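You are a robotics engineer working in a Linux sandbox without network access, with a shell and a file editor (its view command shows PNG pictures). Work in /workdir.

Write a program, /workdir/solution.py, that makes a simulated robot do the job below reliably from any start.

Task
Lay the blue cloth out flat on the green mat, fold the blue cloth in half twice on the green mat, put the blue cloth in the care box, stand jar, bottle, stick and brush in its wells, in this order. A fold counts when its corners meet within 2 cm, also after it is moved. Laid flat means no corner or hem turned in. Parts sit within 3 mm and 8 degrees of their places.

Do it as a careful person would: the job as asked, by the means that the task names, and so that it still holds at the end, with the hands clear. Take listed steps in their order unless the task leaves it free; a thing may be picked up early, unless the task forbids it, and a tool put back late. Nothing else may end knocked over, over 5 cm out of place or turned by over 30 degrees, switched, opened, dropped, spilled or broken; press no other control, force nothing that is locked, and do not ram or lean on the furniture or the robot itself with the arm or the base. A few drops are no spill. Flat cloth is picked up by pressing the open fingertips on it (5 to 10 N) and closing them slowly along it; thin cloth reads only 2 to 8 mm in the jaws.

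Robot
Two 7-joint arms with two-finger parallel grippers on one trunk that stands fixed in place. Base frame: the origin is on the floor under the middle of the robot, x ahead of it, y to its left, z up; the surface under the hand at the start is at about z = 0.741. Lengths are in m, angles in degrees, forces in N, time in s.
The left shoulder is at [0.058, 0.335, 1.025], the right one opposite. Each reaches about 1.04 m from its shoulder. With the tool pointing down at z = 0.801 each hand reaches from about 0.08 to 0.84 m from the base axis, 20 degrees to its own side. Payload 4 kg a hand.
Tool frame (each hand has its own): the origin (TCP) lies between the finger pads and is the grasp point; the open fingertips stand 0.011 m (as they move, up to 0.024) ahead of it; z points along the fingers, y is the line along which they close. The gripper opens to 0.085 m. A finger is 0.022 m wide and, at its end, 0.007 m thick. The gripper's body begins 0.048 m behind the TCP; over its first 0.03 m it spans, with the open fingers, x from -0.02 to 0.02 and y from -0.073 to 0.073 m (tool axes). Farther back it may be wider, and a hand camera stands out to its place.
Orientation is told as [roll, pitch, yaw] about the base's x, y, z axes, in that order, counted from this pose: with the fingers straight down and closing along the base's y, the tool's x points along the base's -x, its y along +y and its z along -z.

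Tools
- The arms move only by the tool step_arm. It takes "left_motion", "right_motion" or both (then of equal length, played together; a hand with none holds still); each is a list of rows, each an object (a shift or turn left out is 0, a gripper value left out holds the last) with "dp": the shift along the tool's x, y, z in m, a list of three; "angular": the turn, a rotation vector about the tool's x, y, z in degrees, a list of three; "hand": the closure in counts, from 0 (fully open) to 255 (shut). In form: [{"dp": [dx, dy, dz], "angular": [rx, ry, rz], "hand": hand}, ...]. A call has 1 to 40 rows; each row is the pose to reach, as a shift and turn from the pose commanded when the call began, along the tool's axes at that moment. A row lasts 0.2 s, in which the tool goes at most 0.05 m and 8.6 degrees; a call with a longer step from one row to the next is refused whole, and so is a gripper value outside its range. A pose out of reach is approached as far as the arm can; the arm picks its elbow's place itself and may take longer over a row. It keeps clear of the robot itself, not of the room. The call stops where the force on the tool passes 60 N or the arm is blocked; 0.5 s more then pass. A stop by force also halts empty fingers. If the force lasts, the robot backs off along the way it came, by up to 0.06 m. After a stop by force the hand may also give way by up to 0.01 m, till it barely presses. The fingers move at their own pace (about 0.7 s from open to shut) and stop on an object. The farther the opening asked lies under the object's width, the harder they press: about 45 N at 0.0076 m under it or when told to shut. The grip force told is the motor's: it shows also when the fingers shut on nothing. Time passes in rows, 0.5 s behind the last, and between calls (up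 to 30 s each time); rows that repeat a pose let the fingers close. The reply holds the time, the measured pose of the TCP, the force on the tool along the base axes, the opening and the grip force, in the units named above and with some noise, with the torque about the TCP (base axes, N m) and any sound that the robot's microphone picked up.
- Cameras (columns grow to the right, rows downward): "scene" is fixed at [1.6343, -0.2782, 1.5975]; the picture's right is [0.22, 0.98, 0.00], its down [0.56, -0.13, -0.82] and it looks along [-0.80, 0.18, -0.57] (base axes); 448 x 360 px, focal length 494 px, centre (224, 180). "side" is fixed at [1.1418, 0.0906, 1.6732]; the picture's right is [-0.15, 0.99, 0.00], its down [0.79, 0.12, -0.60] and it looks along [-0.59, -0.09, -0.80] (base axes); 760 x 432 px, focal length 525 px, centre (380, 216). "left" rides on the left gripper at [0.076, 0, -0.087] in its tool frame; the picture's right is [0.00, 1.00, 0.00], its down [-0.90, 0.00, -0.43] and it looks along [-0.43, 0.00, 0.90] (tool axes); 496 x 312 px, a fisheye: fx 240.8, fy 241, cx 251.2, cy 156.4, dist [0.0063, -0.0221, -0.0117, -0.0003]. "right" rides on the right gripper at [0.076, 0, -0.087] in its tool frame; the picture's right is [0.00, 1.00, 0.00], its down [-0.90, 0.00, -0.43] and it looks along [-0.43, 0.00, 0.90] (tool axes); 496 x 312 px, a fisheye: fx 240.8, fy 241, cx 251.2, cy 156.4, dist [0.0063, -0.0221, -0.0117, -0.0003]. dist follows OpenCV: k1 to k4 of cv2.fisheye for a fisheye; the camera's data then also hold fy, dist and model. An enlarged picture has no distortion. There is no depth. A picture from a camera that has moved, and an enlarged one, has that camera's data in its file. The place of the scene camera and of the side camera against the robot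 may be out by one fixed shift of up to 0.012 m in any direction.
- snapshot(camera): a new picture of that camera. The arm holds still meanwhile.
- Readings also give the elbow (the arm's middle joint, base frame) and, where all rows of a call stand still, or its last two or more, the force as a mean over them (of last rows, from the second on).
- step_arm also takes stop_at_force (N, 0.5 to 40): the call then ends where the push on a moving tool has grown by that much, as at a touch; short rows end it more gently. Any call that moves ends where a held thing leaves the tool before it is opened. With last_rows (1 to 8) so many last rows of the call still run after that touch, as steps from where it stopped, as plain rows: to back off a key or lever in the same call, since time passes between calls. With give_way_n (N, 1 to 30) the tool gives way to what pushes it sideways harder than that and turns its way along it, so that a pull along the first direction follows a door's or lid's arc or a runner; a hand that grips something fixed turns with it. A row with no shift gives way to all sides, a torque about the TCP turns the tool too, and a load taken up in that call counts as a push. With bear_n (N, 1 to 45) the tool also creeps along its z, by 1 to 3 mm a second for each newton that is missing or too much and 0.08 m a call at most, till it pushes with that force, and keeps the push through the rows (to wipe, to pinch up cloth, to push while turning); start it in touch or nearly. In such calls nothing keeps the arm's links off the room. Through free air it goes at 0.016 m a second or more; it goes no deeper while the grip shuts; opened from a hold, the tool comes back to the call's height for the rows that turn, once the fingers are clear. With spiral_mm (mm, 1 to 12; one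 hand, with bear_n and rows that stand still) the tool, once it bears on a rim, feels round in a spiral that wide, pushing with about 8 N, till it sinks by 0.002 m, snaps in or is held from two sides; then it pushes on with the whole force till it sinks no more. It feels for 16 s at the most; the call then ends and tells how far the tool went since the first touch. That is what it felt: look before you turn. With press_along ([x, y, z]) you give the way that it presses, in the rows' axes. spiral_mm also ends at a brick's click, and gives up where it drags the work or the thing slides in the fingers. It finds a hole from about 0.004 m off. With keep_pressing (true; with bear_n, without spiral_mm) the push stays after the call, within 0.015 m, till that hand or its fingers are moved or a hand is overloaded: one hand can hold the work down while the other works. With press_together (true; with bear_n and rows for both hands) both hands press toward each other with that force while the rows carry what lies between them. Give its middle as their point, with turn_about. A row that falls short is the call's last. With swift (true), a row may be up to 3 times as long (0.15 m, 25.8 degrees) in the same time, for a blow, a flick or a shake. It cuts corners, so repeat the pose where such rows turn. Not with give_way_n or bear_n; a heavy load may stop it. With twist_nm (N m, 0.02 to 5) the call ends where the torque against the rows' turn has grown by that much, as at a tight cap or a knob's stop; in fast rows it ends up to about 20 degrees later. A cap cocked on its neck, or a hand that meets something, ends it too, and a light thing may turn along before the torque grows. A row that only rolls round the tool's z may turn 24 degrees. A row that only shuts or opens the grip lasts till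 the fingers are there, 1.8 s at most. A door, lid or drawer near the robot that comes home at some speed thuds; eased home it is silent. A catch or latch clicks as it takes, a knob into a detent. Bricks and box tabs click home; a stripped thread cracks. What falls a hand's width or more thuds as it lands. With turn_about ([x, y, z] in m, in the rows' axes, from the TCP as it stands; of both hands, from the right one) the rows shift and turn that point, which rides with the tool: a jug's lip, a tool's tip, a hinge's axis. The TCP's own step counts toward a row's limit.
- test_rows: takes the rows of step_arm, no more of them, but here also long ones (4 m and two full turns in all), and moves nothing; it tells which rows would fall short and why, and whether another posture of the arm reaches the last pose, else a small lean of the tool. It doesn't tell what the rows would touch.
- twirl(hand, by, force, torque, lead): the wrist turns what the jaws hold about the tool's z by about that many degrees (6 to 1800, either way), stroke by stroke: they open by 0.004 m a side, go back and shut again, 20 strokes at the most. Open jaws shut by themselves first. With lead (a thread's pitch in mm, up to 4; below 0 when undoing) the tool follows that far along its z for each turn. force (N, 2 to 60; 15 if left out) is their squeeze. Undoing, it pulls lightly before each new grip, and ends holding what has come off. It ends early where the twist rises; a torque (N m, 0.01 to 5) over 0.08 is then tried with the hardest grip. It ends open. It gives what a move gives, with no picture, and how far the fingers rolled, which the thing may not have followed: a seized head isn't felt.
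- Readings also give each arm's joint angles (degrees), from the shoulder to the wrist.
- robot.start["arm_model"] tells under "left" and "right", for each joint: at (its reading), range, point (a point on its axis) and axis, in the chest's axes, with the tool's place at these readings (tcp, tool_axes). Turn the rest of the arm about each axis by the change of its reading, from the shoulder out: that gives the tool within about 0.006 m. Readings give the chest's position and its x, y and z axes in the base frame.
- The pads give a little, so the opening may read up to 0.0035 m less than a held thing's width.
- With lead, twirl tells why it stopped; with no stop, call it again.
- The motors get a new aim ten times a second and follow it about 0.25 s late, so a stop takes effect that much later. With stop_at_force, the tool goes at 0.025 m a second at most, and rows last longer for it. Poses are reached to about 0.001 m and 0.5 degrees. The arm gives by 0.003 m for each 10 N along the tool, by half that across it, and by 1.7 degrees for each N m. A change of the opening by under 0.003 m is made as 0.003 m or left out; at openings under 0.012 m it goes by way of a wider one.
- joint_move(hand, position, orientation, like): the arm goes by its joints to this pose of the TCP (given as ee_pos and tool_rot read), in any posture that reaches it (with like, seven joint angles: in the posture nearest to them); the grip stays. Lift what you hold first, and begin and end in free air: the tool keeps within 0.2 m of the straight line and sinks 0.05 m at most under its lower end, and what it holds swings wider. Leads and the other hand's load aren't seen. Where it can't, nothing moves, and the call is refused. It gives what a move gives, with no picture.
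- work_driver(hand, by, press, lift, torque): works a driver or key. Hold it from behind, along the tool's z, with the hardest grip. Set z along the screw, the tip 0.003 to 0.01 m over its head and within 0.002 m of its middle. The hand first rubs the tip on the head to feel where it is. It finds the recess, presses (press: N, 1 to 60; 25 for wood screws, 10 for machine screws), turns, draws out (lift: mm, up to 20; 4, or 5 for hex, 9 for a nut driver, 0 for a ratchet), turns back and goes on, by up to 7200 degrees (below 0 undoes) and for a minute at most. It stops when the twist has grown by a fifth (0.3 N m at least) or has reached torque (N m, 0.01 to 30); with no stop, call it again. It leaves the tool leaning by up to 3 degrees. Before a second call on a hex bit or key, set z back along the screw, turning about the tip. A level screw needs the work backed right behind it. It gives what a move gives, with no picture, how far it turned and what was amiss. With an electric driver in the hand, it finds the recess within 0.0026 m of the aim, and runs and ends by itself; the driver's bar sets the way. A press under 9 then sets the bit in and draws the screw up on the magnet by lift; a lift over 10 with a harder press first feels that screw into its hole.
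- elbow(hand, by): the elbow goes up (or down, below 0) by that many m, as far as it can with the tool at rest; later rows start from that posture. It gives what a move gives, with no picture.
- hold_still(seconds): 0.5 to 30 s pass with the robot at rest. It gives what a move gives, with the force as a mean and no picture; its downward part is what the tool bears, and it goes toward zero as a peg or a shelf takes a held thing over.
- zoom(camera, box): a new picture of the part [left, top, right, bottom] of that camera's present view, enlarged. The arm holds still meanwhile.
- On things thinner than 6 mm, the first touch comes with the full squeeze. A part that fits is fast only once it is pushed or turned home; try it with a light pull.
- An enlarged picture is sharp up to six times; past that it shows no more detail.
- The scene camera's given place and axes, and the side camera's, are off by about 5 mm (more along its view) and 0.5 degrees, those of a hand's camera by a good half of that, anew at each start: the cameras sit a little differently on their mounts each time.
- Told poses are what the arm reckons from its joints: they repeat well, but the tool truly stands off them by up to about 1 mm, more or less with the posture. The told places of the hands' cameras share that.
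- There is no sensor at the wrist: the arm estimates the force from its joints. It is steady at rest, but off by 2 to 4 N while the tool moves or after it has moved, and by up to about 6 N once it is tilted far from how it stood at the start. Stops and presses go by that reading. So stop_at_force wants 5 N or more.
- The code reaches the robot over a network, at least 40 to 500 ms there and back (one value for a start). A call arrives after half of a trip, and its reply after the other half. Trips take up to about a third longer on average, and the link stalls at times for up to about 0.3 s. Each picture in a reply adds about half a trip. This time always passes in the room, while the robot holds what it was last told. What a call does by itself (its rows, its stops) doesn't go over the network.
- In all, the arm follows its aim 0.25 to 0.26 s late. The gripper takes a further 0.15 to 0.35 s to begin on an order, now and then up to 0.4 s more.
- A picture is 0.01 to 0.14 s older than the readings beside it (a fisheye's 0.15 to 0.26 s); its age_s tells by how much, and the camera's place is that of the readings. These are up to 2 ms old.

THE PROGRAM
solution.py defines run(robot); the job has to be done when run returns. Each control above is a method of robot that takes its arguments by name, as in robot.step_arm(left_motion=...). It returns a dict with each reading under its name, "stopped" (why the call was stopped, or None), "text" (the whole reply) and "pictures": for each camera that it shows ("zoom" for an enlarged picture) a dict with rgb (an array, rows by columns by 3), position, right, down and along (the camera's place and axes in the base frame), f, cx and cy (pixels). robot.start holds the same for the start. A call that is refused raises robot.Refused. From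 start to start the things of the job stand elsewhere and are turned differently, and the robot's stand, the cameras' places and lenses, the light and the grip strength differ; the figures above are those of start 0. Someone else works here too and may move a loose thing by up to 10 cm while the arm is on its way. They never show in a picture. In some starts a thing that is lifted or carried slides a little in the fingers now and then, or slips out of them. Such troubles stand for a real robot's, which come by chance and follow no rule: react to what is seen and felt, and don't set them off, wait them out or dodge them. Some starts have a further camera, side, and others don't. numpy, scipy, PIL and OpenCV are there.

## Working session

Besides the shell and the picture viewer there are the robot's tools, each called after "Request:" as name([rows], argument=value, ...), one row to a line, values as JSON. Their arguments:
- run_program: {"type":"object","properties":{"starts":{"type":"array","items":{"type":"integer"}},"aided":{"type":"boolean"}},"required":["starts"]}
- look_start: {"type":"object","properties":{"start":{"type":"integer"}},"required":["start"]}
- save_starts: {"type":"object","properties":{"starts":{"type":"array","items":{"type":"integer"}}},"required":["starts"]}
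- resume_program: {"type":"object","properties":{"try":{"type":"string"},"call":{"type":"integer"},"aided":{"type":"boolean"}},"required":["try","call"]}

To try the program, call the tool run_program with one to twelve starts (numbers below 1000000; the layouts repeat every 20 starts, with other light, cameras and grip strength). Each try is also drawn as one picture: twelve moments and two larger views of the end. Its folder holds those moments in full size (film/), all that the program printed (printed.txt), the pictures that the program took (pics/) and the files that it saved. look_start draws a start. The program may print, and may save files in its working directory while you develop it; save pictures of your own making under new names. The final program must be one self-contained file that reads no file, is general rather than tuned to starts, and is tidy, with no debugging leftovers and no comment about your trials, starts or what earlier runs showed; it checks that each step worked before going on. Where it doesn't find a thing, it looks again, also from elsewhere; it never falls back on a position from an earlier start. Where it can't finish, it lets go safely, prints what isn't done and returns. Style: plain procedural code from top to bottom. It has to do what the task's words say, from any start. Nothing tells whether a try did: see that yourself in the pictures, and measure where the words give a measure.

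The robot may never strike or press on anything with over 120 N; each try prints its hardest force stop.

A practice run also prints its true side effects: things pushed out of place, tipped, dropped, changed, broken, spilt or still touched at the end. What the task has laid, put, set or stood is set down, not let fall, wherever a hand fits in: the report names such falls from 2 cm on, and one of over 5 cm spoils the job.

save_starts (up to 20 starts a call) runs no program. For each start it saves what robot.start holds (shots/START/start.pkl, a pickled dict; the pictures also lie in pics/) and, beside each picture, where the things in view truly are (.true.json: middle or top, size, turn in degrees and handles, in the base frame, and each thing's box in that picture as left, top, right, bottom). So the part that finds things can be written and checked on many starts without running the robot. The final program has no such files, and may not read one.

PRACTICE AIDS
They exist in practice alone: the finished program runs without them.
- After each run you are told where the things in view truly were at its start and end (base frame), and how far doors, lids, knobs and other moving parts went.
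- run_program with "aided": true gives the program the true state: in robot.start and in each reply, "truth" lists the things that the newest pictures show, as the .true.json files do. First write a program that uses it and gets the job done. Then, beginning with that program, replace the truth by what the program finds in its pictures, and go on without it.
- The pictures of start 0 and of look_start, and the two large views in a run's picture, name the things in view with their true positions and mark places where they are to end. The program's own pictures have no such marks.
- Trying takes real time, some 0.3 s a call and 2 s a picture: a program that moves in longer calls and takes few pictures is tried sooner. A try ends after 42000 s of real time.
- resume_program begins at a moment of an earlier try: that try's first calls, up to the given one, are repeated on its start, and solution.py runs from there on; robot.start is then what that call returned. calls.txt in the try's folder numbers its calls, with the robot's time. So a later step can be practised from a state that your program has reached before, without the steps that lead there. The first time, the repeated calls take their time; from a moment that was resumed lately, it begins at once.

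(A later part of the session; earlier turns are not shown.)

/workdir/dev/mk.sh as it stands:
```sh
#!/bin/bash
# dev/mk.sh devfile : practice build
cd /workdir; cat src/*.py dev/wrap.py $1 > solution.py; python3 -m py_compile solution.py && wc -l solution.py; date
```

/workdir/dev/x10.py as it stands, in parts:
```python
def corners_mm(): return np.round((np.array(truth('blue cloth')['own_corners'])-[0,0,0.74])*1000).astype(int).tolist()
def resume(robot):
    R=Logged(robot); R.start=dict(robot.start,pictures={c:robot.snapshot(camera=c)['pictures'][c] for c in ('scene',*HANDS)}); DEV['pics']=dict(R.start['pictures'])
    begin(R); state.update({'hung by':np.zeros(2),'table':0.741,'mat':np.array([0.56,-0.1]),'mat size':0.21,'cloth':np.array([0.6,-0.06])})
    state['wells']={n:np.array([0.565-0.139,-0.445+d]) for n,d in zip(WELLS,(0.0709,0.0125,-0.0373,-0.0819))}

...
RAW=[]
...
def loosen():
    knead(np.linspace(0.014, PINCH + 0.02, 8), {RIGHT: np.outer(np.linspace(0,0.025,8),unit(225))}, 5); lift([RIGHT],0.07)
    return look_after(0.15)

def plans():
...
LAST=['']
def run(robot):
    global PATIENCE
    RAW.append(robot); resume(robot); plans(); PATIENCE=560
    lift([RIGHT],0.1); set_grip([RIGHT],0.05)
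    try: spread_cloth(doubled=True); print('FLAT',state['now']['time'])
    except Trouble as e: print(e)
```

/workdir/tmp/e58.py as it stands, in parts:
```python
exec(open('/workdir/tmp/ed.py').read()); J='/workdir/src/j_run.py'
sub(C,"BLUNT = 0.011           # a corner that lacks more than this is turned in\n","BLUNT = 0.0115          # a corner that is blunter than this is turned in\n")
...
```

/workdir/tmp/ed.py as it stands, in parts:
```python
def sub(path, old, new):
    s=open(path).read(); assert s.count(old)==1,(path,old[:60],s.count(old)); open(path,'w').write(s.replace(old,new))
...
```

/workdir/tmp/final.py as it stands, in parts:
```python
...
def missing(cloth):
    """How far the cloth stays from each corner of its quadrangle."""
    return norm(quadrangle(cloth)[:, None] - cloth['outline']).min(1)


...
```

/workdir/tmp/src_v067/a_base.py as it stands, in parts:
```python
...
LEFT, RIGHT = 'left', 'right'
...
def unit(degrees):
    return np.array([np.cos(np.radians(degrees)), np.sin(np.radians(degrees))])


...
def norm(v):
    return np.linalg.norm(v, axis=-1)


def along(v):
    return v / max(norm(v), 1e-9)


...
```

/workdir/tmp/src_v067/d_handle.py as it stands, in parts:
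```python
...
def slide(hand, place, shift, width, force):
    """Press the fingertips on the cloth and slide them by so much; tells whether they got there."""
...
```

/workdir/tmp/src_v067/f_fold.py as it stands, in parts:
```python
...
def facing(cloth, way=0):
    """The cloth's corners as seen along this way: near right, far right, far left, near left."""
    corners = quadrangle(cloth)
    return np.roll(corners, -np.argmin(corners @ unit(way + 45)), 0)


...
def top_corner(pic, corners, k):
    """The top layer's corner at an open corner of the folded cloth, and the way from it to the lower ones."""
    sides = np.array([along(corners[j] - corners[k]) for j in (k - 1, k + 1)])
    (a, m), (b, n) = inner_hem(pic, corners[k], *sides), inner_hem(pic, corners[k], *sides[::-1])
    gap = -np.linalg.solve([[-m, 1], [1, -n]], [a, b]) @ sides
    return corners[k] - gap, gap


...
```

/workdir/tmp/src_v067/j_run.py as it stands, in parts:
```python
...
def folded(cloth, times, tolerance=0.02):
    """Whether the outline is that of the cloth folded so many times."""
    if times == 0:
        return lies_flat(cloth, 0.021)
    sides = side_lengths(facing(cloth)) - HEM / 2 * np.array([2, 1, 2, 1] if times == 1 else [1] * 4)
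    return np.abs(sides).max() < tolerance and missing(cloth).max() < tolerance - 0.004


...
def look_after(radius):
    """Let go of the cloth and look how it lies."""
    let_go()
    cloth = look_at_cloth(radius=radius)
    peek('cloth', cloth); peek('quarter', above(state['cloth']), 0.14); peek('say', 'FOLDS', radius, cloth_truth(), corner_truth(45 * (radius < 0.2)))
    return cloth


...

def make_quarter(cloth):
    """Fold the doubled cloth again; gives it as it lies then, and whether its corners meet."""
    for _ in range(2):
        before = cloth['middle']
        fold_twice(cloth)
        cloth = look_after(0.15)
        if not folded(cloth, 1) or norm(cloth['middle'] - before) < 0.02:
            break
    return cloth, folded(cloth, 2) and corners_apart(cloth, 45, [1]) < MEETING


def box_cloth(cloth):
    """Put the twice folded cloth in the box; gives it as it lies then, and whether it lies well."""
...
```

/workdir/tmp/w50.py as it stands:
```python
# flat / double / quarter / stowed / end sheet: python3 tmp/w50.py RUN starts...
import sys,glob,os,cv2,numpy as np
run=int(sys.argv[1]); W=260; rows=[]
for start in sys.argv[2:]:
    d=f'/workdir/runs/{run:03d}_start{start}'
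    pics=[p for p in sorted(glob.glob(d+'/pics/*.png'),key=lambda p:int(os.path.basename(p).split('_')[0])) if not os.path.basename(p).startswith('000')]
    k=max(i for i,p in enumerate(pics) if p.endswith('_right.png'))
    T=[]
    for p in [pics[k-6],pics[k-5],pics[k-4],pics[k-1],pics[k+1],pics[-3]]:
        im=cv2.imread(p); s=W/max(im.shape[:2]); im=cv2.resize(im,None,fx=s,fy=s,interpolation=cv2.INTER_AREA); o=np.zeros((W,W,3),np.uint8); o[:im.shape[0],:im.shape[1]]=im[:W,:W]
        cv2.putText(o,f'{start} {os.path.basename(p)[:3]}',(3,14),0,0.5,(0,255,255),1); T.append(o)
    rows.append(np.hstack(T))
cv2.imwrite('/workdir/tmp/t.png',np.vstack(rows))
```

Request:
resume_program(try="065_start278", call=130, aided=true)

```text
start 278: the program ran to its end; ended at 592 s after 164 calls; force stops 0; side effects: none; picture: runs/069_start278/film.png
truly, at the start (base frame, m): blue cloth middle [0.674, 0.253, 0.756], its own corners [[0.553, 0.274, 0.741], [0.65, 0.244, 0.741], [0.796, 0.306, 0.741], [0.668, 0.153, 0.741]], 27% lying open; green mat top [0.56, -0.1, 0.741], turned -90.0 degrees; care box top [0.565, -0.445, 0.746], turned -90.0 degrees; polish jar middle [0.523, 0.321, 0.763], turned 146.0 degrees; dip bottle middle [0.53, 0.16, 0.777], turned 143.0 degrees; rouge stick middle [0.449, 0.273, 0.769], turned 174.0 degrees; dusting brush middle [0.38, 0.194, 0.777], turned -115.0 degrees; walnut care box middle [0.53, -0.445, 0.755], turned -90.0 degrees
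truly, at the end (base frame, m): blue cloth middle [0.574, -0.117, 0.756], its own corners [[0.549, -0.086, 0.742], [0.553, -0.001, 0.742], [0.554, -0.217, 0.747], [0.599, -0.183, 0.742]], 34% lying open; green mat top [0.56, -0.1, 0.741], turned -90.0 degrees; care box top [0.565, -0.445, 0.746], turned -90.0 degrees; polish jar middle [0.523, 0.321, 0.763], turned 146.0 degrees; dip bottle middle [0.53, 0.16, 0.777], turned 143.0 degrees; rouge stick middle [0.449, 0.273, 0.769], turned 174.0 degrees; dusting brush middle [0.38, 0.194, 0.777], turned -115.0 degrees; walnut care box middle [0.53, -0.445, 0.755], turned -90.0 degrees
  ! 478.7 spread_fingers/lift stopped in row 3 (left hand): the held thing left the tool; the comman 
  ! 543.4 shake_out/tauten stopped in row 5 (left hand): the held thing left the tool; the comman 
the cloth could not be laid flat
```

```bash
cd /workdir; cp $(ls -d runs/* | tail -1)/sheet.png tmp/a.png; bash dev/mk.sh dev/x10.py
```

```text
2122 solution.py
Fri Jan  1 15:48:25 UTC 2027
```

Request:
resume_program(try="065_start278", call=130, aided=true)

```text
start 278: the program ran to its end; ended at 574 s after 148 calls; force stops 0; side effects: none; picture: runs/070_start278/film.png
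truly, at the start (base frame, m): blue cloth middle [0.674, 0.253, 0.756], its own corners [[0.553, 0.274, 0.741], [0.65, 0.244, 0.741], [0.796, 0.306, 0.741], [0.668, 0.153, 0.741]], 27% lying open; green mat top [0.56, -0.1, 0.741], turned -90.0 degrees; care box top [0.565, -0.445, 0.746], turned -90.0 degrees; polish jar middle [0.523, 0.321, 0.763], turned 146.0 degrees; dip bottle middle [0.53, 0.16, 0.777], turned 143.0 degrees; rouge stick middle [0.449, 0.273, 0.769], turned 174.0 degrees; dusting brush middle [0.38, 0.194, 0.777], turned -115.0 degrees; walnut care box middle [0.53, -0.445, 0.755], turned -90.0 degrees
truly, at the end (base frame, m): blue cloth middle [0.61, 0.063, 0.755], its own corners [[0.726, 0.04, 0.751], [0.5, 0.084, 0.744], [0.584, 0.099, 0.762], [0.738, 0.148, 0.742]], 27% lying open; green mat top [0.56, -0.1, 0.741], turned -90.0 degrees; care box top [0.565, -0.445, 0.746], turned -90.0 degrees; polish jar middle [0.523, 0.321, 0.763], turned 146.0 degrees; dip bottle middle [0.53, 0.16, 0.777], turned 143.0 degrees; rouge stick middle [0.449, 0.273, 0.769], turned 174.0 degrees; dusting brush middle [0.38, 0.194, 0.777], turned -115.0 degrees; walnut care box middle [0.53, -0.445, 0.755], turned -90.0 degrees
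the cloth could not be laid flat
```

```bash
cd /workdir; cp tmp/solution_v065.py solution.py; cp $(ls -d runs/* | tail -1)/sheet.png tmp/b.png; python3 -c "
import cv2,numpy as np
cv2.imwrite('tmp/t.png',cv2.resize(np.vstack([cv2.imread('tmp/a.png'),cv2.imread('tmp/b.png')]),None,fx=0.8,fy=0.8))"
```

```text
(no output)
```

View /workdir/tmp/t.png

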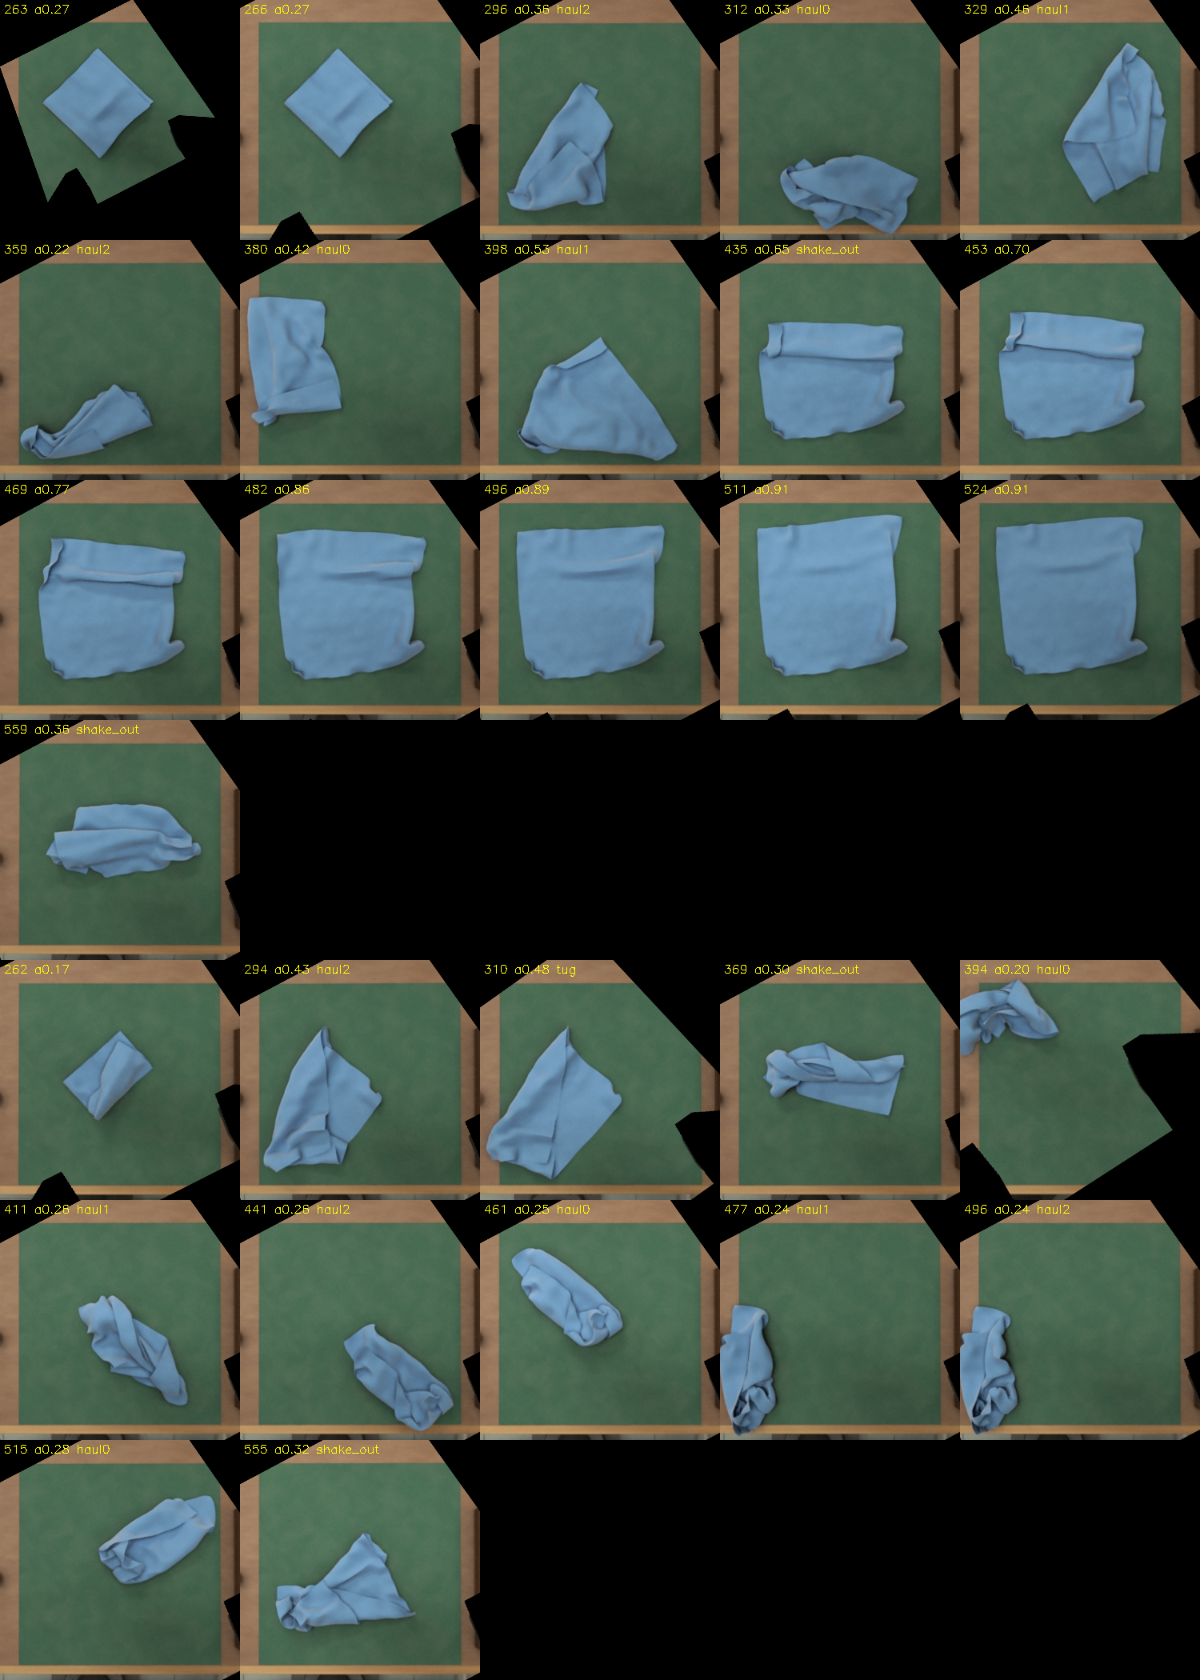

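```bash
cd /workdir; cp tmp/src_v067/*.py src/; python3 - <<'EOF'
s=open('dev/x10.py').read(); s=s[:s.index('def run(robot)')]
s+='''
def report(tag):
    cloth=look_after(0.15); c=np.array(corners_mm()); corner,gap=top_corner(cloth['pic'],facing(cloth,45),1)
    print(tag,'seen',np.round(gap*1000),'true',round(float(norm((c[:,None]-c)*1.0).max()),1),folded(cloth,2),(c-c[1]*[1,1,0]).tolist()); return cloth,corner,gap
def nudge(cloth,corner,shift):
    slide(RIGHT,corner+0.033*along(cloth['middle']-corner),shift,0.015,5)
def run(robot):
    RAW.append(robot); resume(robot); plans(); loosen()
    cloth,corner,gap=report('start')
    for way in (None,135,225,180):
        if way is not None:
            nudge(cloth,corner,0.011*unit(way)); cloth,corner,gap=report('spoil %d'%way)
        nudge(cloth,corner,0.8*gap); cloth,corner,gap=report('mend')
    cloth,good=box_cloth(cloth); print(good,corners_mm())
'''
open('dev/x12.py','w').write(s)
EOF
bash dev/mk.sh dev/x12.py
```

```text
2128 solution.py
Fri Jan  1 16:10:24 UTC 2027
```

Request:
resume_program(try="065_start278", call=130, aided=true)

```text
start 278: the program ran to its end; ended at 374 s after 93 calls; force stops 0; side effects: none; picture: runs/071_start278/film.png
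truly, at the start (base frame, m): blue cloth middle [0.674, 0.253, 0.756], its own corners [[0.553, 0.274, 0.741], [0.65, 0.244, 0.741], [0.796, 0.306, 0.741], [0.668, 0.153, 0.741]], 27% lying open; green mat top [0.56, -0.1, 0.741], turned -90.0 degrees; care box top [0.565, -0.445, 0.746], turned -90.0 degrees; polish jar middle [0.523, 0.321, 0.763], turned 146.0 degrees; dip bottle middle [0.53, 0.16, 0.777], turned 143.0 degrees; rouge stick middle [0.449, 0.273, 0.769], turned 174.0 degrees; dusting brush middle [0.38, 0.194, 0.777], turned -115.0 degrees; walnut care box middle [0.53, -0.445, 0.755], turned -90.0 degrees
truly, at the end (base frame, m): blue cloth middle [0.572, -0.444, 0.749], its own corners [[0.647, -0.366, 0.748], [0.639, -0.37, 0.751], [0.647, -0.373, 0.747], [0.643, -0.368, 0.747]], 25% lying open; green mat top [0.56, -0.1, 0.741], turned -90.0 degrees; care box top [0.565, -0.445, 0.746], turned -90.0 degrees; polish jar middle [0.523, 0.321, 0.763], turned 146.0 degrees; dip bottle middle [0.53, 0.16, 0.777], turned 143.0 degrees; rouge stick middle [0.449, 0.273, 0.769], turned 174.0 degrees; dusting brush middle [0.38, 0.194, 0.777], turned -115.0 degrees; walnut care box middle [0.53, -0.445, 0.755], turned -90.0 degrees
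start seen [ 9. -9.] true 18.0 True [[14, -9, 5], [0, 0, 8], [8, -15, 2], [10, -8, 2]]
mend seen [0. 0.] true 9.4 True [[9, -2, 4], [0, 0, 6], [2, -8, 2], [4, -1, 2]]
spoil 135 seen [ 6. -6.] true 14.8 True [[12, -7, 4], [0, 0, 7], [5, -13, 2], [7, -6, 2]]
mend seen [0. 0.] true 9.4 True [[8, -2, 4], [0, 0, 6], [1, -8, 2], [3, -1, 2]]
spoil 225 seen [8. 8.] true 13.7 True [[13, 4, 4], [0, 0, 6], [6, -2, 2], [8, 5, 2]]
mend seen [0. 0.] true 9.4 True [[8, -1, 4], [0, 0, 6], [1, -7, 2], [3, 0, 2]]
spoil 180 seen [ 4. -4.] true 12.2 True [[12, -1, 4], [0, 0, 6], [5, -7, 2], [7, 0, 2]]
mend seen [0. 0.] true 10.2 True [[10, 1, 4], [0, 0, 6], [3, -5, 2], [5, 2, 2]]
True [[647, -366, 8], [639, -370, 11], [647, -373, 7], [643, -368, 7]]
```

```bash
cd /workdir; cp tmp/solution_v065.py solution.py; cp $(ls -d runs/* | tail -1)/sheet.png tmp/t.png
```

```text
(no output)
```

```bash
cd /workdir; python3 - <<'EOF'
exec(open('/workdir/tmp/ed.py').read())
J='/workdir/src/j_run.py'
sub(J,"missing(cloth).max() < tolerance - 0.004","missing(cloth).max() < tolerance - 0.004 * (times == 1)")
sub(J,'''def make_quarter(cloth):''','''def even_up(cloth):
    """Slide the twice folded cloth's top layer toward the open corner, while it lies short of it and that helps."""
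    before = 0.038
    for _ in range(2):
        corner, gap = top_corner(cloth['pic'], facing(cloth, 45), 1)
        if not 0.0095 < norm(gap) < before - 0.003:
            break
        slide(RIGHT, corner + 0.033 * along(cloth['middle'] - corner), 0.8 * gap, 0.015, 5)
        cloth, before = look_after(0.15), norm(gap)
    return cloth


def make_quarter(cloth):''')
sub(J,'''            break
    return cloth, folded(cloth, 2) and corners_apart''','''            break
    if folded(cloth, 2, 0.03):
        cloth = even_up(cloth)
    return cloth, folded(cloth, 2) and corners_apart''')
EOF
python3 dev/final.py; python3 -m py_compile solution.py; diff tmp/solution_v065.py solution.py; cp solution.py tmp/solution_v072.py; rm -rf tmp/src_v072; cp -r src tmp/src_v072
```

```text
/workdir/solution.py 1994 lines; longest 120
277a278,282
> def closed(hand):
>     """Whether the fingers are shut, or squeeze no more than a wad of cloth."""
>     return reading(hand, 'grip_width') < (0.02 if reading(hand, 'grip_force') > 10 else 0.012)
> 
> 
280c285
<     return 0.0009 < reading(hand, 'grip_width') < 0.012
---
>     return closed(hand) and reading(hand, 'grip_width') > 0.0009
802c807
<     full = [hand for hand in HANDS if reading(hand, 'grip_width') < 0.012]
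---
>     full = [hand for hand in HANDS if closed(hand)]
1869c1874
<     return np.abs(sides).max() < tolerance and missing(cloth).max() < tolerance - 0.004
---
>     return np.abs(sides).max() < tolerance and missing(cloth).max() < tolerance - 0.004 * (times == 1)
1909a1915,1926
> def even_up(cloth):
>     """Slide the twice folded cloth's top layer toward the open corner, while it lies short of it and that helps."""
>     before = 0.038
>     for _ in range(2):
>         corner, gap = top_corner(cloth['pic'], facing(cloth, 45), 1)
>         if not 0.0095 < norm(gap) < before - 0.003:
>             break
>         slide(RIGHT, corner + 0.033 * along(cloth['middle'] - corner), 0.8 * gap, 0.015, 5)
>         cloth, before = look_after(0.15), norm(gap)
>     return cloth
> 
> 
1917a1935,1936
>     if folded(cloth, 2, 0.03):
>         cloth = even_up(cloth)
```

Request:
run_program(starts=[302,298,285,286,287,288,290,291,294,299,300,301])

```text
start 302: the program ran to its end; ended at 538 s after 291 calls; force stops 0; side effects: none; picture: runs/072_start302/film.png
truly, at the start (base frame, m): blue cloth middle [0.689, 0.198, 0.759], its own corners [[0.575, 0.231, 0.741], [0.663, 0.201, 0.74], [0.843, 0.229, 0.741], [0.653, 0.122, 0.741]], 28% lying open; green mat top [0.56, -0.1, 0.741], turned -90.0 degrees; care box top [0.565, -0.445, 0.746], turned -90.0 degrees; polish jar middle [0.515, 0.188, 0.763], turned 91.0 degrees; dip bottle middle [0.401, 0.339, 0.777], turned 24.0 degrees; rouge stick middle [0.5, 0.245, 0.769], turned 130.0 degrees; dusting brush middle [0.446, 0.227, 0.777], turned -143.0 degrees
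truly, at the end (base frame, m): blue cloth middle [0.565, -0.444, 0.749], its own corners [[0.644, -0.368, 0.75], [0.636, -0.37, 0.75], [0.637, -0.376, 0.747], [0.636, -0.372, 0.747]], 26% lying open; green mat top [0.56, -0.1, 0.741], turned -90.0 degrees; care box top [0.566, -0.445, 0.746], turned -90.0 degrees; polish jar middle [0.427, -0.373, 0.773], turned 95.0 degrees; dip bottle middle [0.427, -0.431, 0.787], turned 24.0 degrees; rouge stick middle [0.427, -0.481, 0.779], turned 135.0 degrees; dusting brush middle [0.427, -0.526, 0.787], turned -143.0 degrees; walnut care box middle [0.53, -0.445, 0.755], turned -90.0 degrees

start 298: the program ran to its end; ended at 465 s after 230 calls; force stops 0; side effects: none; picture: runs/072_start298/film.png
truly, at the start (base frame, m): blue cloth middle [0.674, 0.253, 0.756], its own corners [[0.553, 0.274, 0.741], [0.65, 0.244, 0.741], [0.796, 0.306, 0.741], [0.668, 0.153, 0.741]], 27% lying open; green mat top [0.56, -0.1, 0.741], turned -90.0 degrees; care box top [0.565, -0.445, 0.746], turned -90.0 degrees; polish jar middle [0.523, 0.321, 0.763], turned 146.0 degrees; dip bottle middle [0.53, 0.16, 0.777], turned 143.0 degrees; rouge stick middle [0.449, 0.273, 0.769], turned 174.0 degrees; dusting brush middle [0.38, 0.194, 0.777], turned -115.0 degrees; walnut care box middle [0.53, -0.445, 0.755], turned -90.0 degrees
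truly, at the end (base frame, m): blue cloth middle [0.567, -0.438, 0.749], its own corners [[0.642, -0.361, 0.75], [0.63, -0.365, 0.753], [0.641, -0.37, 0.747], [0.641, -0.363, 0.747]], 26% lying open; green mat top [0.56, -0.1, 0.741], turned -90.0 degrees; care box top [0.565, -0.445, 0.746], turned -90.0 degrees; polish jar middle [0.426, -0.374, 0.773], turned 152.0 degrees; dip bottle middle [0.426, -0.431, 0.787], turned 143.0 degrees; rouge stick middle [0.427, -0.483, 0.779], turned 171.0 degrees; dusting brush middle [0.426, -0.527, 0.787], turned -117.0 degrees; walnut care box middle [0.53, -0.445, 0.755], turned -90.0 degrees

start 285: the program ran to its end; ended at 511 s after 263 calls; force stops 0; side effects: none; picture: runs/072_start285/film.png
truly, at the start (base frame, m): blue cloth middle [0.675, 0.167, 0.761], its own corners [[0.562, 0.206, 0.741], [0.654, 0.179, 0.74], [0.805, 0.167, 0.741], [0.639, 0.085, 0.742]], 28% lying open; green mat top [0.51, -0.1, 0.741], turned -90.0 degrees; care box top [0.515, -0.445, 0.746], turned -90.0 degrees; polish jar middle [0.404, 0.166, 0.763], turned -88.0 degrees; dip bottle middle [0.346, 0.23, 0.777], turned 8.0 degrees; rouge stick middle [0.535, 0.307, 0.769], turned 68.0 degrees; dusting brush middle [0.335, 0.286, 0.777], turned -109.0 degrees; walnut care box middle [0.48, -0.445, 0.755], turned -90.0 degrees
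truly, at the end (base frame, m): blue cloth middle [0.516, -0.445, 0.749], its own corners [[0.595, -0.368, 0.751], [0.587, -0.37, 0.751], [0.59, -0.382, 0.747], [0.588, -0.372, 0.748]], 26% lying open; green mat top [0.51, -0.1, 0.741], turned -90.0 degrees; care box top [0.515, -0.445, 0.746], turned -90.0 degrees; polish jar middle [0.376, -0.374, 0.773], turned -89.0 degrees; dip bottle middle [0.376, -0.433, 0.787], turned 9.0 degrees; rouge stick middle [0.377, -0.483, 0.779], turned 68.0 degrees; dusting brush middle [0.375, -0.528, 0.787], turned -109.0 degrees; walnut care box middle [0.48, -0.445, 0.755], turned -90.0 degrees

start 286: the program ran to its end; ended at 481 s after 247 calls; force stops 0; side effects: none; picture: runs/072_start286/film.png
truly, at the start (base frame, m): blue cloth middle [0.674, 0.183, 0.755], its own corners [[0.549, 0.17, 0.743], [0.65, 0.178, 0.741], [0.818, 0.254, 0.741], [0.642, 0.12, 0.741]], 27% lying open; green mat top [0.56, -0.1, 0.741], turned -90.0 degrees; care box top [0.565, -0.445, 0.746], turned -90.0 degrees; polish jar middle [0.378, 0.197, 0.763], turned -167.0 degrees; dip bottle middle [0.388, 0.259, 0.777], turned -66.0 degrees; rouge stick middle [0.548, 0.151, 0.769], turned 75.0 degrees; dusting brush middle [0.593, 0.341, 0.777], turned 109.0 degrees; walnut care box middle [0.53, -0.445, 0.755], turned -90.0 degrees
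truly, at the end (base frame, m): blue cloth middle [0.566, -0.441, 0.749], its own corners [[0.643, -0.363, 0.75], [0.634, -0.368, 0.75], [0.64, -0.37, 0.747], [0.637, -0.365, 0.747]], 27% lying open; green mat top [0.56, -0.1, 0.741], turned -90.0 degrees; care box top [0.565, -0.445, 0.746], turned -90.0 degrees; polish jar middle [0.425, -0.374, 0.773], turned -168.0 degrees; dip bottle middle [0.426, -0.432, 0.787], turned -66.0 degrees; rouge stick middle [0.427, -0.482, 0.779], turned 75.0 degrees; dusting brush middle [0.425, -0.526, 0.787], turned 109.0 degrees; walnut care box middle [0.53, -0.445, 0.755], turned -90.0 degrees

start 287: the program ran to its end; ended at 486 s after 256 calls; force stops 0; side effects: none; picture: runs/072_start287/film.png
truly, at the start (base frame, m): blue cloth middle [0.707, 0.236, 0.76], its own corners [[0.594, 0.257, 0.741], [0.676, 0.227, 0.74], [0.841, 0.278, 0.741], [0.679, 0.177, 0.741]], 24% lying open; green mat top [0.61, -0.05, 0.741], turned -90.0 degrees; care box top [0.615, -0.395, 0.746], turned -90.0 degrees; polish jar middle [0.455, 0.283, 0.763], turned -108.0 degrees; dip bottle middle [0.606, 0.359, 0.777], turned -47.0 degrees; rouge stick middle [0.669, 0.375, 0.769], turned -21.0 degrees; dusting brush middle [0.575, 0.298, 0.777], turned 87.0 degrees; walnut care box middle [0.58, -0.395, 0.755], turned -90.0 degrees
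truly, at the end (base frame, m): blue cloth middle [0.616, -0.39, 0.749], its own corners [[0.693, -0.313, 0.748], [0.687, -0.316, 0.75], [0.69, -0.319, 0.747], [0.689, -0.316, 0.747]], 27% lying open; green mat top [0.61, -0.05, 0.741], turned -90.0 degrees; care box top [0.616, -0.395, 0.746], turned -90.0 degrees; polish jar middle [0.476, -0.323, 0.773], turned -112.0 degrees; dip bottle middle [0.476, -0.383, 0.787], turned -47.0 degrees; rouge stick middle [0.477, -0.431, 0.779], turned -21.0 degrees; dusting brush middle [0.476, -0.477, 0.787], turned 86.0 degrees; walnut care box middle [0.58, -0.395, 0.755], turned -90.0 degrees

start 288: the program ran to its end; ended at 528 s after 250 calls; force stops 0; side effects: none; picture: runs/072_start288/film.png
truly, at the start (base frame, m): blue cloth middle [0.659, 0.123, 0.759], its own corners [[0.548, 0.148, 0.741], [0.644, 0.109, 0.741], [0.791, 0.177, 0.741], [0.623, 0.043, 0.742]], 29% lying open; green mat top [0.51, -0.15, 0.741], turned -90.0 degrees; care box top [0.515, -0.495, 0.746], turned -90.0 degrees; polish jar middle [0.332, 0.242, 0.763], turned 135.0 degrees; dip bottle middle [0.407, 0.249, 0.777], turned -65.0 degrees; rouge stick middle [0.376, 0.109, 0.769], turned 44.0 degrees; dusting brush middle [0.351, 0.154, 0.777], turned -10.0 degrees; walnut care box middle [0.48, -0.495, 0.755], turned -90.0 degrees
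truly, at the end (base frame, m): blue cloth middle [0.516, -0.491, 0.749], its own corners [[0.592, -0.415, 0.753], [0.582, -0.417, 0.752], [0.591, -0.419, 0.747], [0.588, -0.418, 0.747]], 27% lying open; green mat top [0.51, -0.15, 0.741], turned -90.0 degrees; care box top [0.515, -0.495, 0.746], turned -90.0 degrees; polish jar middle [0.376, -0.424, 0.773], turned 135.0 degrees; dip bottle middle [0.376, -0.483, 0.787], turned -64.0 degrees; rouge stick middle [0.376, -0.533, 0.779], turned 44.0 degrees; dusting brush middle [0.376, -0.578, 0.787], turned -10.0 degrees; walnut care box middle [0.48, -0.495, 0.755], turned -90.0 degrees

start 290: the program ran to its end; ended at 623 s after 329 calls; force stops 0; side effects: none; picture: runs/072_start290/film.png
truly, at the start (base frame, m): blue cloth middle [0.833, 0.165, 0.76], its own corners [[0.727, 0.224, 0.741], [0.81, 0.17, 0.741], [0.972, 0.124, 0.741], [0.776, 0.123, 0.741]], 28% lying open; green mat top [0.71, -0.1, 0.741], turned -90.0 degrees; care box top [0.715, -0.445, 0.746], turned -90.0 degrees; polish jar middle [0.667, 0.325, 0.763], turned 136.0 degrees; dip bottle middle [0.539, 0.364, 0.777], turned -157.0 degrees; rouge stick middle [0.6, 0.279, 0.769], turned -126.0 degrees; dusting brush middle [0.598, 0.155, 0.777], turned 33.0 degrees; walnut care box middle [0.68, -0.445, 0.755], turned -90.0 degrees
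truly, at the end (base frame, m): blue cloth middle [0.714, -0.44, 0.749], its own corners [[0.791, -0.364, 0.751], [0.781, -0.366, 0.751], [0.79, -0.37, 0.747], [0.788, -0.366, 0.748]], 26% lying open; green mat top [0.71, -0.1, 0.741], turned -90.0 degrees; care box top [0.715, -0.446, 0.746], turned -90.0 degrees; polish jar middle [0.576, -0.374, 0.773], turned 135.0 degrees; dip bottle middle [0.577, -0.433, 0.787], turned -157.0 degrees; rouge stick middle [0.577, -0.484, 0.779], turned -80.0 degrees; dusting brush middle [0.577, -0.529, 0.787], turned 29.0 degrees; walnut care box middle [0.68, -0.446, 0.755], turned -90.0 degrees

start 291: the program ran to its end; ended at 551 s after 291 calls; force stops 0; side effects: none; picture: runs/072_start291/film.png
truly, at the start (base frame, m): blue cloth middle [0.699, 0.183, 0.76], its own corners [[0.586, 0.22, 0.741], [0.677, 0.184, 0.741], [0.845, 0.2, 0.741], [0.656, 0.139, 0.743]], 25% lying open; green mat top [0.56, -0.05, 0.741], turned -90.0 degrees; care box top [0.565, -0.395, 0.746], turned -90.0 degrees; polish jar middle [0.408, 0.33, 0.763], turned 129.0 degrees; dip bottle middle [0.427, 0.212, 0.777], turned 164.0 degrees; rouge stick middle [0.569, 0.233, 0.769], turned -92.0 degrees; dusting brush middle [0.404, 0.267, 0.777], turned 176.0 degrees; walnut care box middle [0.53, -0.395, 0.755], turned -90.0 degrees
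truly, at the end (base frame, m): blue cloth middle [0.569, -0.39, 0.749], its own corners [[0.643, -0.312, 0.751], [0.635, -0.315, 0.751], [0.643, -0.321, 0.747], [0.642, -0.315, 0.749]], 27% lying open; green mat top [0.56, -0.05, 0.741], turned -90.0 degrees; care box top [0.567, -0.394, 0.746], turned -90.0 degrees; polish jar middle [0.428, -0.321, 0.773], turned 129.0 degrees; dip bottle middle [0.428, -0.381, 0.787], turned 162.0 degrees; rouge stick middle [0.428, -0.431, 0.779], turned -96.0 degrees; dusting brush middle [0.428, -0.477, 0.787], turned -176.0 degrees; walnut care box middle [0.531, -0.394, 0.755], turned -90.0 degrees

start 294: the program ran to its end; ended at 556 s after 293 calls; force stops 0; side effects: none; picture: runs/072_start294/film.png
truly, at the start (base frame, m): blue cloth middle [0.784, 0.129, 0.759], its own corners [[0.684, 0.187, 0.741], [0.757, 0.134, 0.741], [0.944, 0.111, 0.741], [0.74, 0.118, 0.755]], 24% lying open; green mat top [0.66, -0.1, 0.741], turned -90.0 degrees; care box top [0.665, -0.445, 0.746], turned -90.0 degrees; polish jar middle [0.49, 0.242, 0.763], turned -56.0 degrees; dip bottle middle [0.589, 0.166, 0.777], turned 71.0 degrees; rouge stick middle [0.728, 0.282, 0.769], turned 176.0 degrees; dusting brush middle [0.498, 0.157, 0.777], turned 17.0 degrees; walnut care box middle [0.63, -0.445, 0.755], turned -90.0 degrees
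truly, at the end (base frame, m): blue cloth middle [0.665, -0.443, 0.749], its own corners [[0.743, -0.367, 0.75], [0.734, -0.369, 0.75], [0.738, -0.37, 0.747], [0.736, -0.37, 0.748]], 26% lying open; green mat top [0.66, -0.1, 0.741], turned -90.0 degrees; care box top [0.665, -0.445, 0.746], turned -90.0 degrees; polish jar middle [0.526, -0.373, 0.773], turned -58.0 degrees; dip bottle middle [0.526, -0.433, 0.787], turned 66.0 degrees; rouge stick middle [0.526, -0.483, 0.779], turned 176.0 degrees; dusting brush middle [0.526, -0.528, 0.787], turned -9.0 degrees; walnut care box middle [0.63, -0.445, 0.755], turned -90.0 degrees

start 299: the program ran to its end; ended at 604 s after 297 calls; force stops 0; side effects: none; picture: runs/072_start299/film.png
truly, at the start (base frame, m): blue cloth middle [0.799, 0.238, 0.756], its own corners [[0.698, 0.295, 0.741], [0.78, 0.246, 0.741], [0.955, 0.207, 0.741], [0.766, 0.155, 0.743]], 25% lying open; green mat top [0.66, 0.0, 0.741], turned -90.0 degrees; care box top [0.665, -0.345, 0.746], turned -90.0 degrees; polish jar middle [0.554, 0.431, 0.763], turned -158.0 degrees; dip bottle middle [0.68, 0.41, 0.777], turned 107.0 degrees; rouge stick middle [0.649, 0.263, 0.769], turned 64.0 degrees; dusting brush middle [0.485, 0.46, 0.777], turned -1.0 degrees; walnut care box middle [0.63, -0.345, 0.755], turned -90.0 degrees
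truly, at the end (base frame, m): blue cloth middle [0.668, -0.34, 0.749], its own corners [[0.744, -0.263, 0.749], [0.737, -0.268, 0.75], [0.738, -0.272, 0.747], [0.743, -0.265, 0.748]], 27% lying open; green mat top [0.66, 0.0, 0.741], turned -90.0 degrees; care box top [0.666, -0.345, 0.746], turned -90.0 degrees; polish jar middle [0.526, -0.272, 0.773], turned -160.0 degrees; dip bottle middle [0.526, -0.331, 0.787], turned 129.0 degrees; rouge stick middle [0.526, -0.382, 0.779], turned 63.0 degrees; dusting brush middle [0.525, -0.427, 0.787], turned -1.0 degrees; walnut care box middle [0.63, -0.345, 0.755], turned -90.0 degrees

start 300: the program ran to its end; ended at 476 s after 275 calls; force stops 0; side effects: none; picture: runs/072_start300/film.png
truly, at the start (base frame, m): blue cloth middle [0.78, 0.292, 0.759], its own corners [[0.661, 0.288, 0.741], [0.763, 0.268, 0.741], [0.91, 0.366, 0.741], [0.758, 0.218, 0.741]], 27% lying open; green mat top [0.61, 0.0, 0.741], turned -90.0 degrees; care box top [0.615, -0.345, 0.746], turned -90.0 degrees; polish jar middle [0.505, 0.228, 0.764], turned 25.0 degrees; dip bottle middle [0.521, 0.35, 0.777], turned 100.0 degrees; rouge stick middle [0.405, 0.465, 0.769], turned -119.0 degrees; dusting brush middle [0.518, 0.285, 0.777], turned -69.0 degrees; walnut care box middle [0.58, -0.345, 0.755], turned -90.0 degrees
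truly, at the end (base frame, m): blue cloth middle [0.617, -0.342, 0.749], its own corners [[0.692, -0.265, 0.755], [0.681, -0.268, 0.753], [0.693, -0.271, 0.747], [0.688, -0.268, 0.747]], 27% lying open; green mat top [0.61, 0.0, 0.741], turned -90.0 degrees; care box top [0.616, -0.345, 0.746], turned -90.0 degrees; polish jar middle [0.478, -0.272, 0.773], turned 24.0 degrees; dip bottle middle [0.478, -0.331, 0.787], turned 99.0 degrees; rouge stick middle [0.478, -0.381, 0.779], turned -117.0 degrees; dusting brush middle [0.478, -0.427, 0.787], turned -69.0 degrees; walnut care box middle [0.581, -0.345, 0.755], turned -90.0 degrees

start 301: the program ran to its end; ended at 542 s after 249 calls; force stops 0; side effects: none; picture: runs/072_start301/film.png
truly, at the start (base frame, m): blue cloth middle [0.753, 0.34, 0.758], its own corners [[0.637, 0.357, 0.741], [0.737, 0.341, 0.741], [0.877, 0.406, 0.741], [0.726, 0.272, 0.741]], 26% lying open; green mat top [0.61, 0.05, 0.741], turned -90.0 degrees; care box top [0.615, -0.295, 0.746], turned -90.0 degrees; polish jar middle [0.519, 0.359, 0.763], turned 53.0 degrees; dip bottle middle [0.66, 0.492, 0.777], turned -113.0 degrees; rouge stick middle [0.456, 0.497, 0.769], turned 116.0 degrees; dusting brush middle [0.512, 0.42, 0.777], turned 12.0 degrees; walnut care box middle [0.58, -0.295, 0.755], turned -90.0 degrees
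truly, at the end (base frame, m): blue cloth middle [0.616, -0.29, 0.749], its own corners [[0.696, -0.215, 0.751], [0.689, -0.219, 0.751], [0.69, -0.22, 0.747], [0.688, -0.217, 0.747]], 27% lying open; green mat top [0.61, 0.05, 0.741], turned -90.0 degrees; care box top [0.615, -0.295, 0.746], turned -90.0 degrees; polish jar middle [0.476, -0.224, 0.773], turned 53.0 degrees; dip bottle middle [0.476, -0.282, 0.787], turned -115.0 degrees; rouge stick middle [0.476, -0.334, 0.779], turned 116.0 degrees; dusting brush middle [0.476, -0.377, 0.787], turned 12.0 degrees; walnut care box middle [0.58, -0.295, 0.755], turned -90.0 degrees
```

```bash
cd /workdir; cat > tmp/j72.py <<'EOF'
import numpy as np
R={302:([[644,-368,750],[636,-370,750],[637,-376,747],[636,-372,747]],(566,-445),[(427,-373,773),(427,-431,787),(427,-481,779),(427,-526,787)]),
298:([[642,-361,750],[630,-365,753],[641,-370,747],[641,-363,747]],(565,-445),[(426,-374,773),(426,-431,787),(427,-483,779),(426,-527,787)]),
285:([[595,-368,751],[587,-370,751],[590,-382,747],[588,-372,748]],(515,-445),[(376,-374,773),(376,-433,787),(377,-483,779),(375,-528,787)]),
286:([[643,-363,750],[634,-368,750],[640,-370,747],[637,-365,747]],(565,-445),[(425,-374,773),(426,-432,787),(427,-482,779),(425,-526,787)]),
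287:([[693,-313,748],[687,-316,750],[690,-319,747],[689,-316,747]],(616,-395),[(476,-323,773),(476,-383,787),(477,-431,779),(476,-477,787)]),
288:([[592,-415,753],[582,-417,752],[591,-419,747],[588,-418,747]],(515,-495),[(376,-424,773),(376,-483,787),(376,-533,779),(376,-578,787)]),
290:([[791,-364,751],[781,-366,751],[790,-370,747],[788,-366,748]],(715,-446),[(576,-374,773),(577,-433,787),(577,-484,779),(577,-529,787)]),
291:([[643,-312,751],[635,-315,751],[643,-321,747],[642,-315,749]],(567,-394),[(428,-321,773),(428,-381,787),(428,-431,779),(428,-477,787)]),
294:([[743,-367,750],[734,-369,750],[738,-370,747],[736,-370,748]],(665,-445),[(526,-373,773),(526,-433,787),(526,-483,779),(526,-528,787)]),
299:([[744,-263,749],[737,-268,750],[738,-272,747],[743,-265,748]],(666,-345),[(526,-272,773),(526,-331,787),(526,-382,779),(525,-427,787)]),
300:([[692,-265,755],[681,-268,753],[693,-271,747],[688,-268,747]],(616,-345),[(478,-272,773),(478,-331,787),(478,-381,779),(478,-427,787)]),
301:([[696,-215,751],[689,-219,751],[690,-220,747],[688,-217,747]],(615,-295),[(476,-224,773),(476,-282,787),(476,-334,779),(476,-377,787)])}
for s,(c,b,t) in R.items():
    c=np.array(c); w=np.array([[b[0]-139,b[1]+d,z] for d,z in zip((70.9,12.5,-37.3,-81.9),(773,787,779,787))])
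    print(s,'gap %.1f'%np.linalg.norm(c[:,None]-c,axis=-1).max(),'parts',np.linalg.norm(np.array(t)-w,axis=1).round(1))
EOF
python3 tmp/j72.py; cat runs/072_start*/printed.txt | head; cmp solution.py tmp/solution_v072.py && echo final; python3 tmp/w50.py 72 302 298 285 286 287 288 290 291 294 299 300 301; python3 -c "
import cv2; print(cv2.imread('/workdir/tmp/t.png').shape)"
```

```text
302 gap 11.0 parts [1.1 1.5 1.3 0.9]
298 gap 13.5 parts [0.1 1.5 1.2 0.1]
285 gap 15.4 parts [0.1 0.5 1.2 1.5]
286 gap 10.3 parts [1.  0.5 1.  1.3]
287 gap 7.0 parts [1.5 1.1 1.3 1. ]
288 gap 10.5 parts [0.1 0.5 0.7 1.1]
290 gap 10.6 parts [1.1 1.1 1.2 1.5]
291 gap 10.8 parts [2.1 0.5 0.3 1.1]
294 gap 9.2 parts [1.1 0.5 0.7 1.1]
299 gap 11.0 parts [2.3 1.8 1.  2. ]
300 gap 13.7 parts [2.3 1.8 1.6 1. ]
301 gap 9.2 parts [0.1 0.5 1.7 0.1]
final
(3120, 1560, 3)
```

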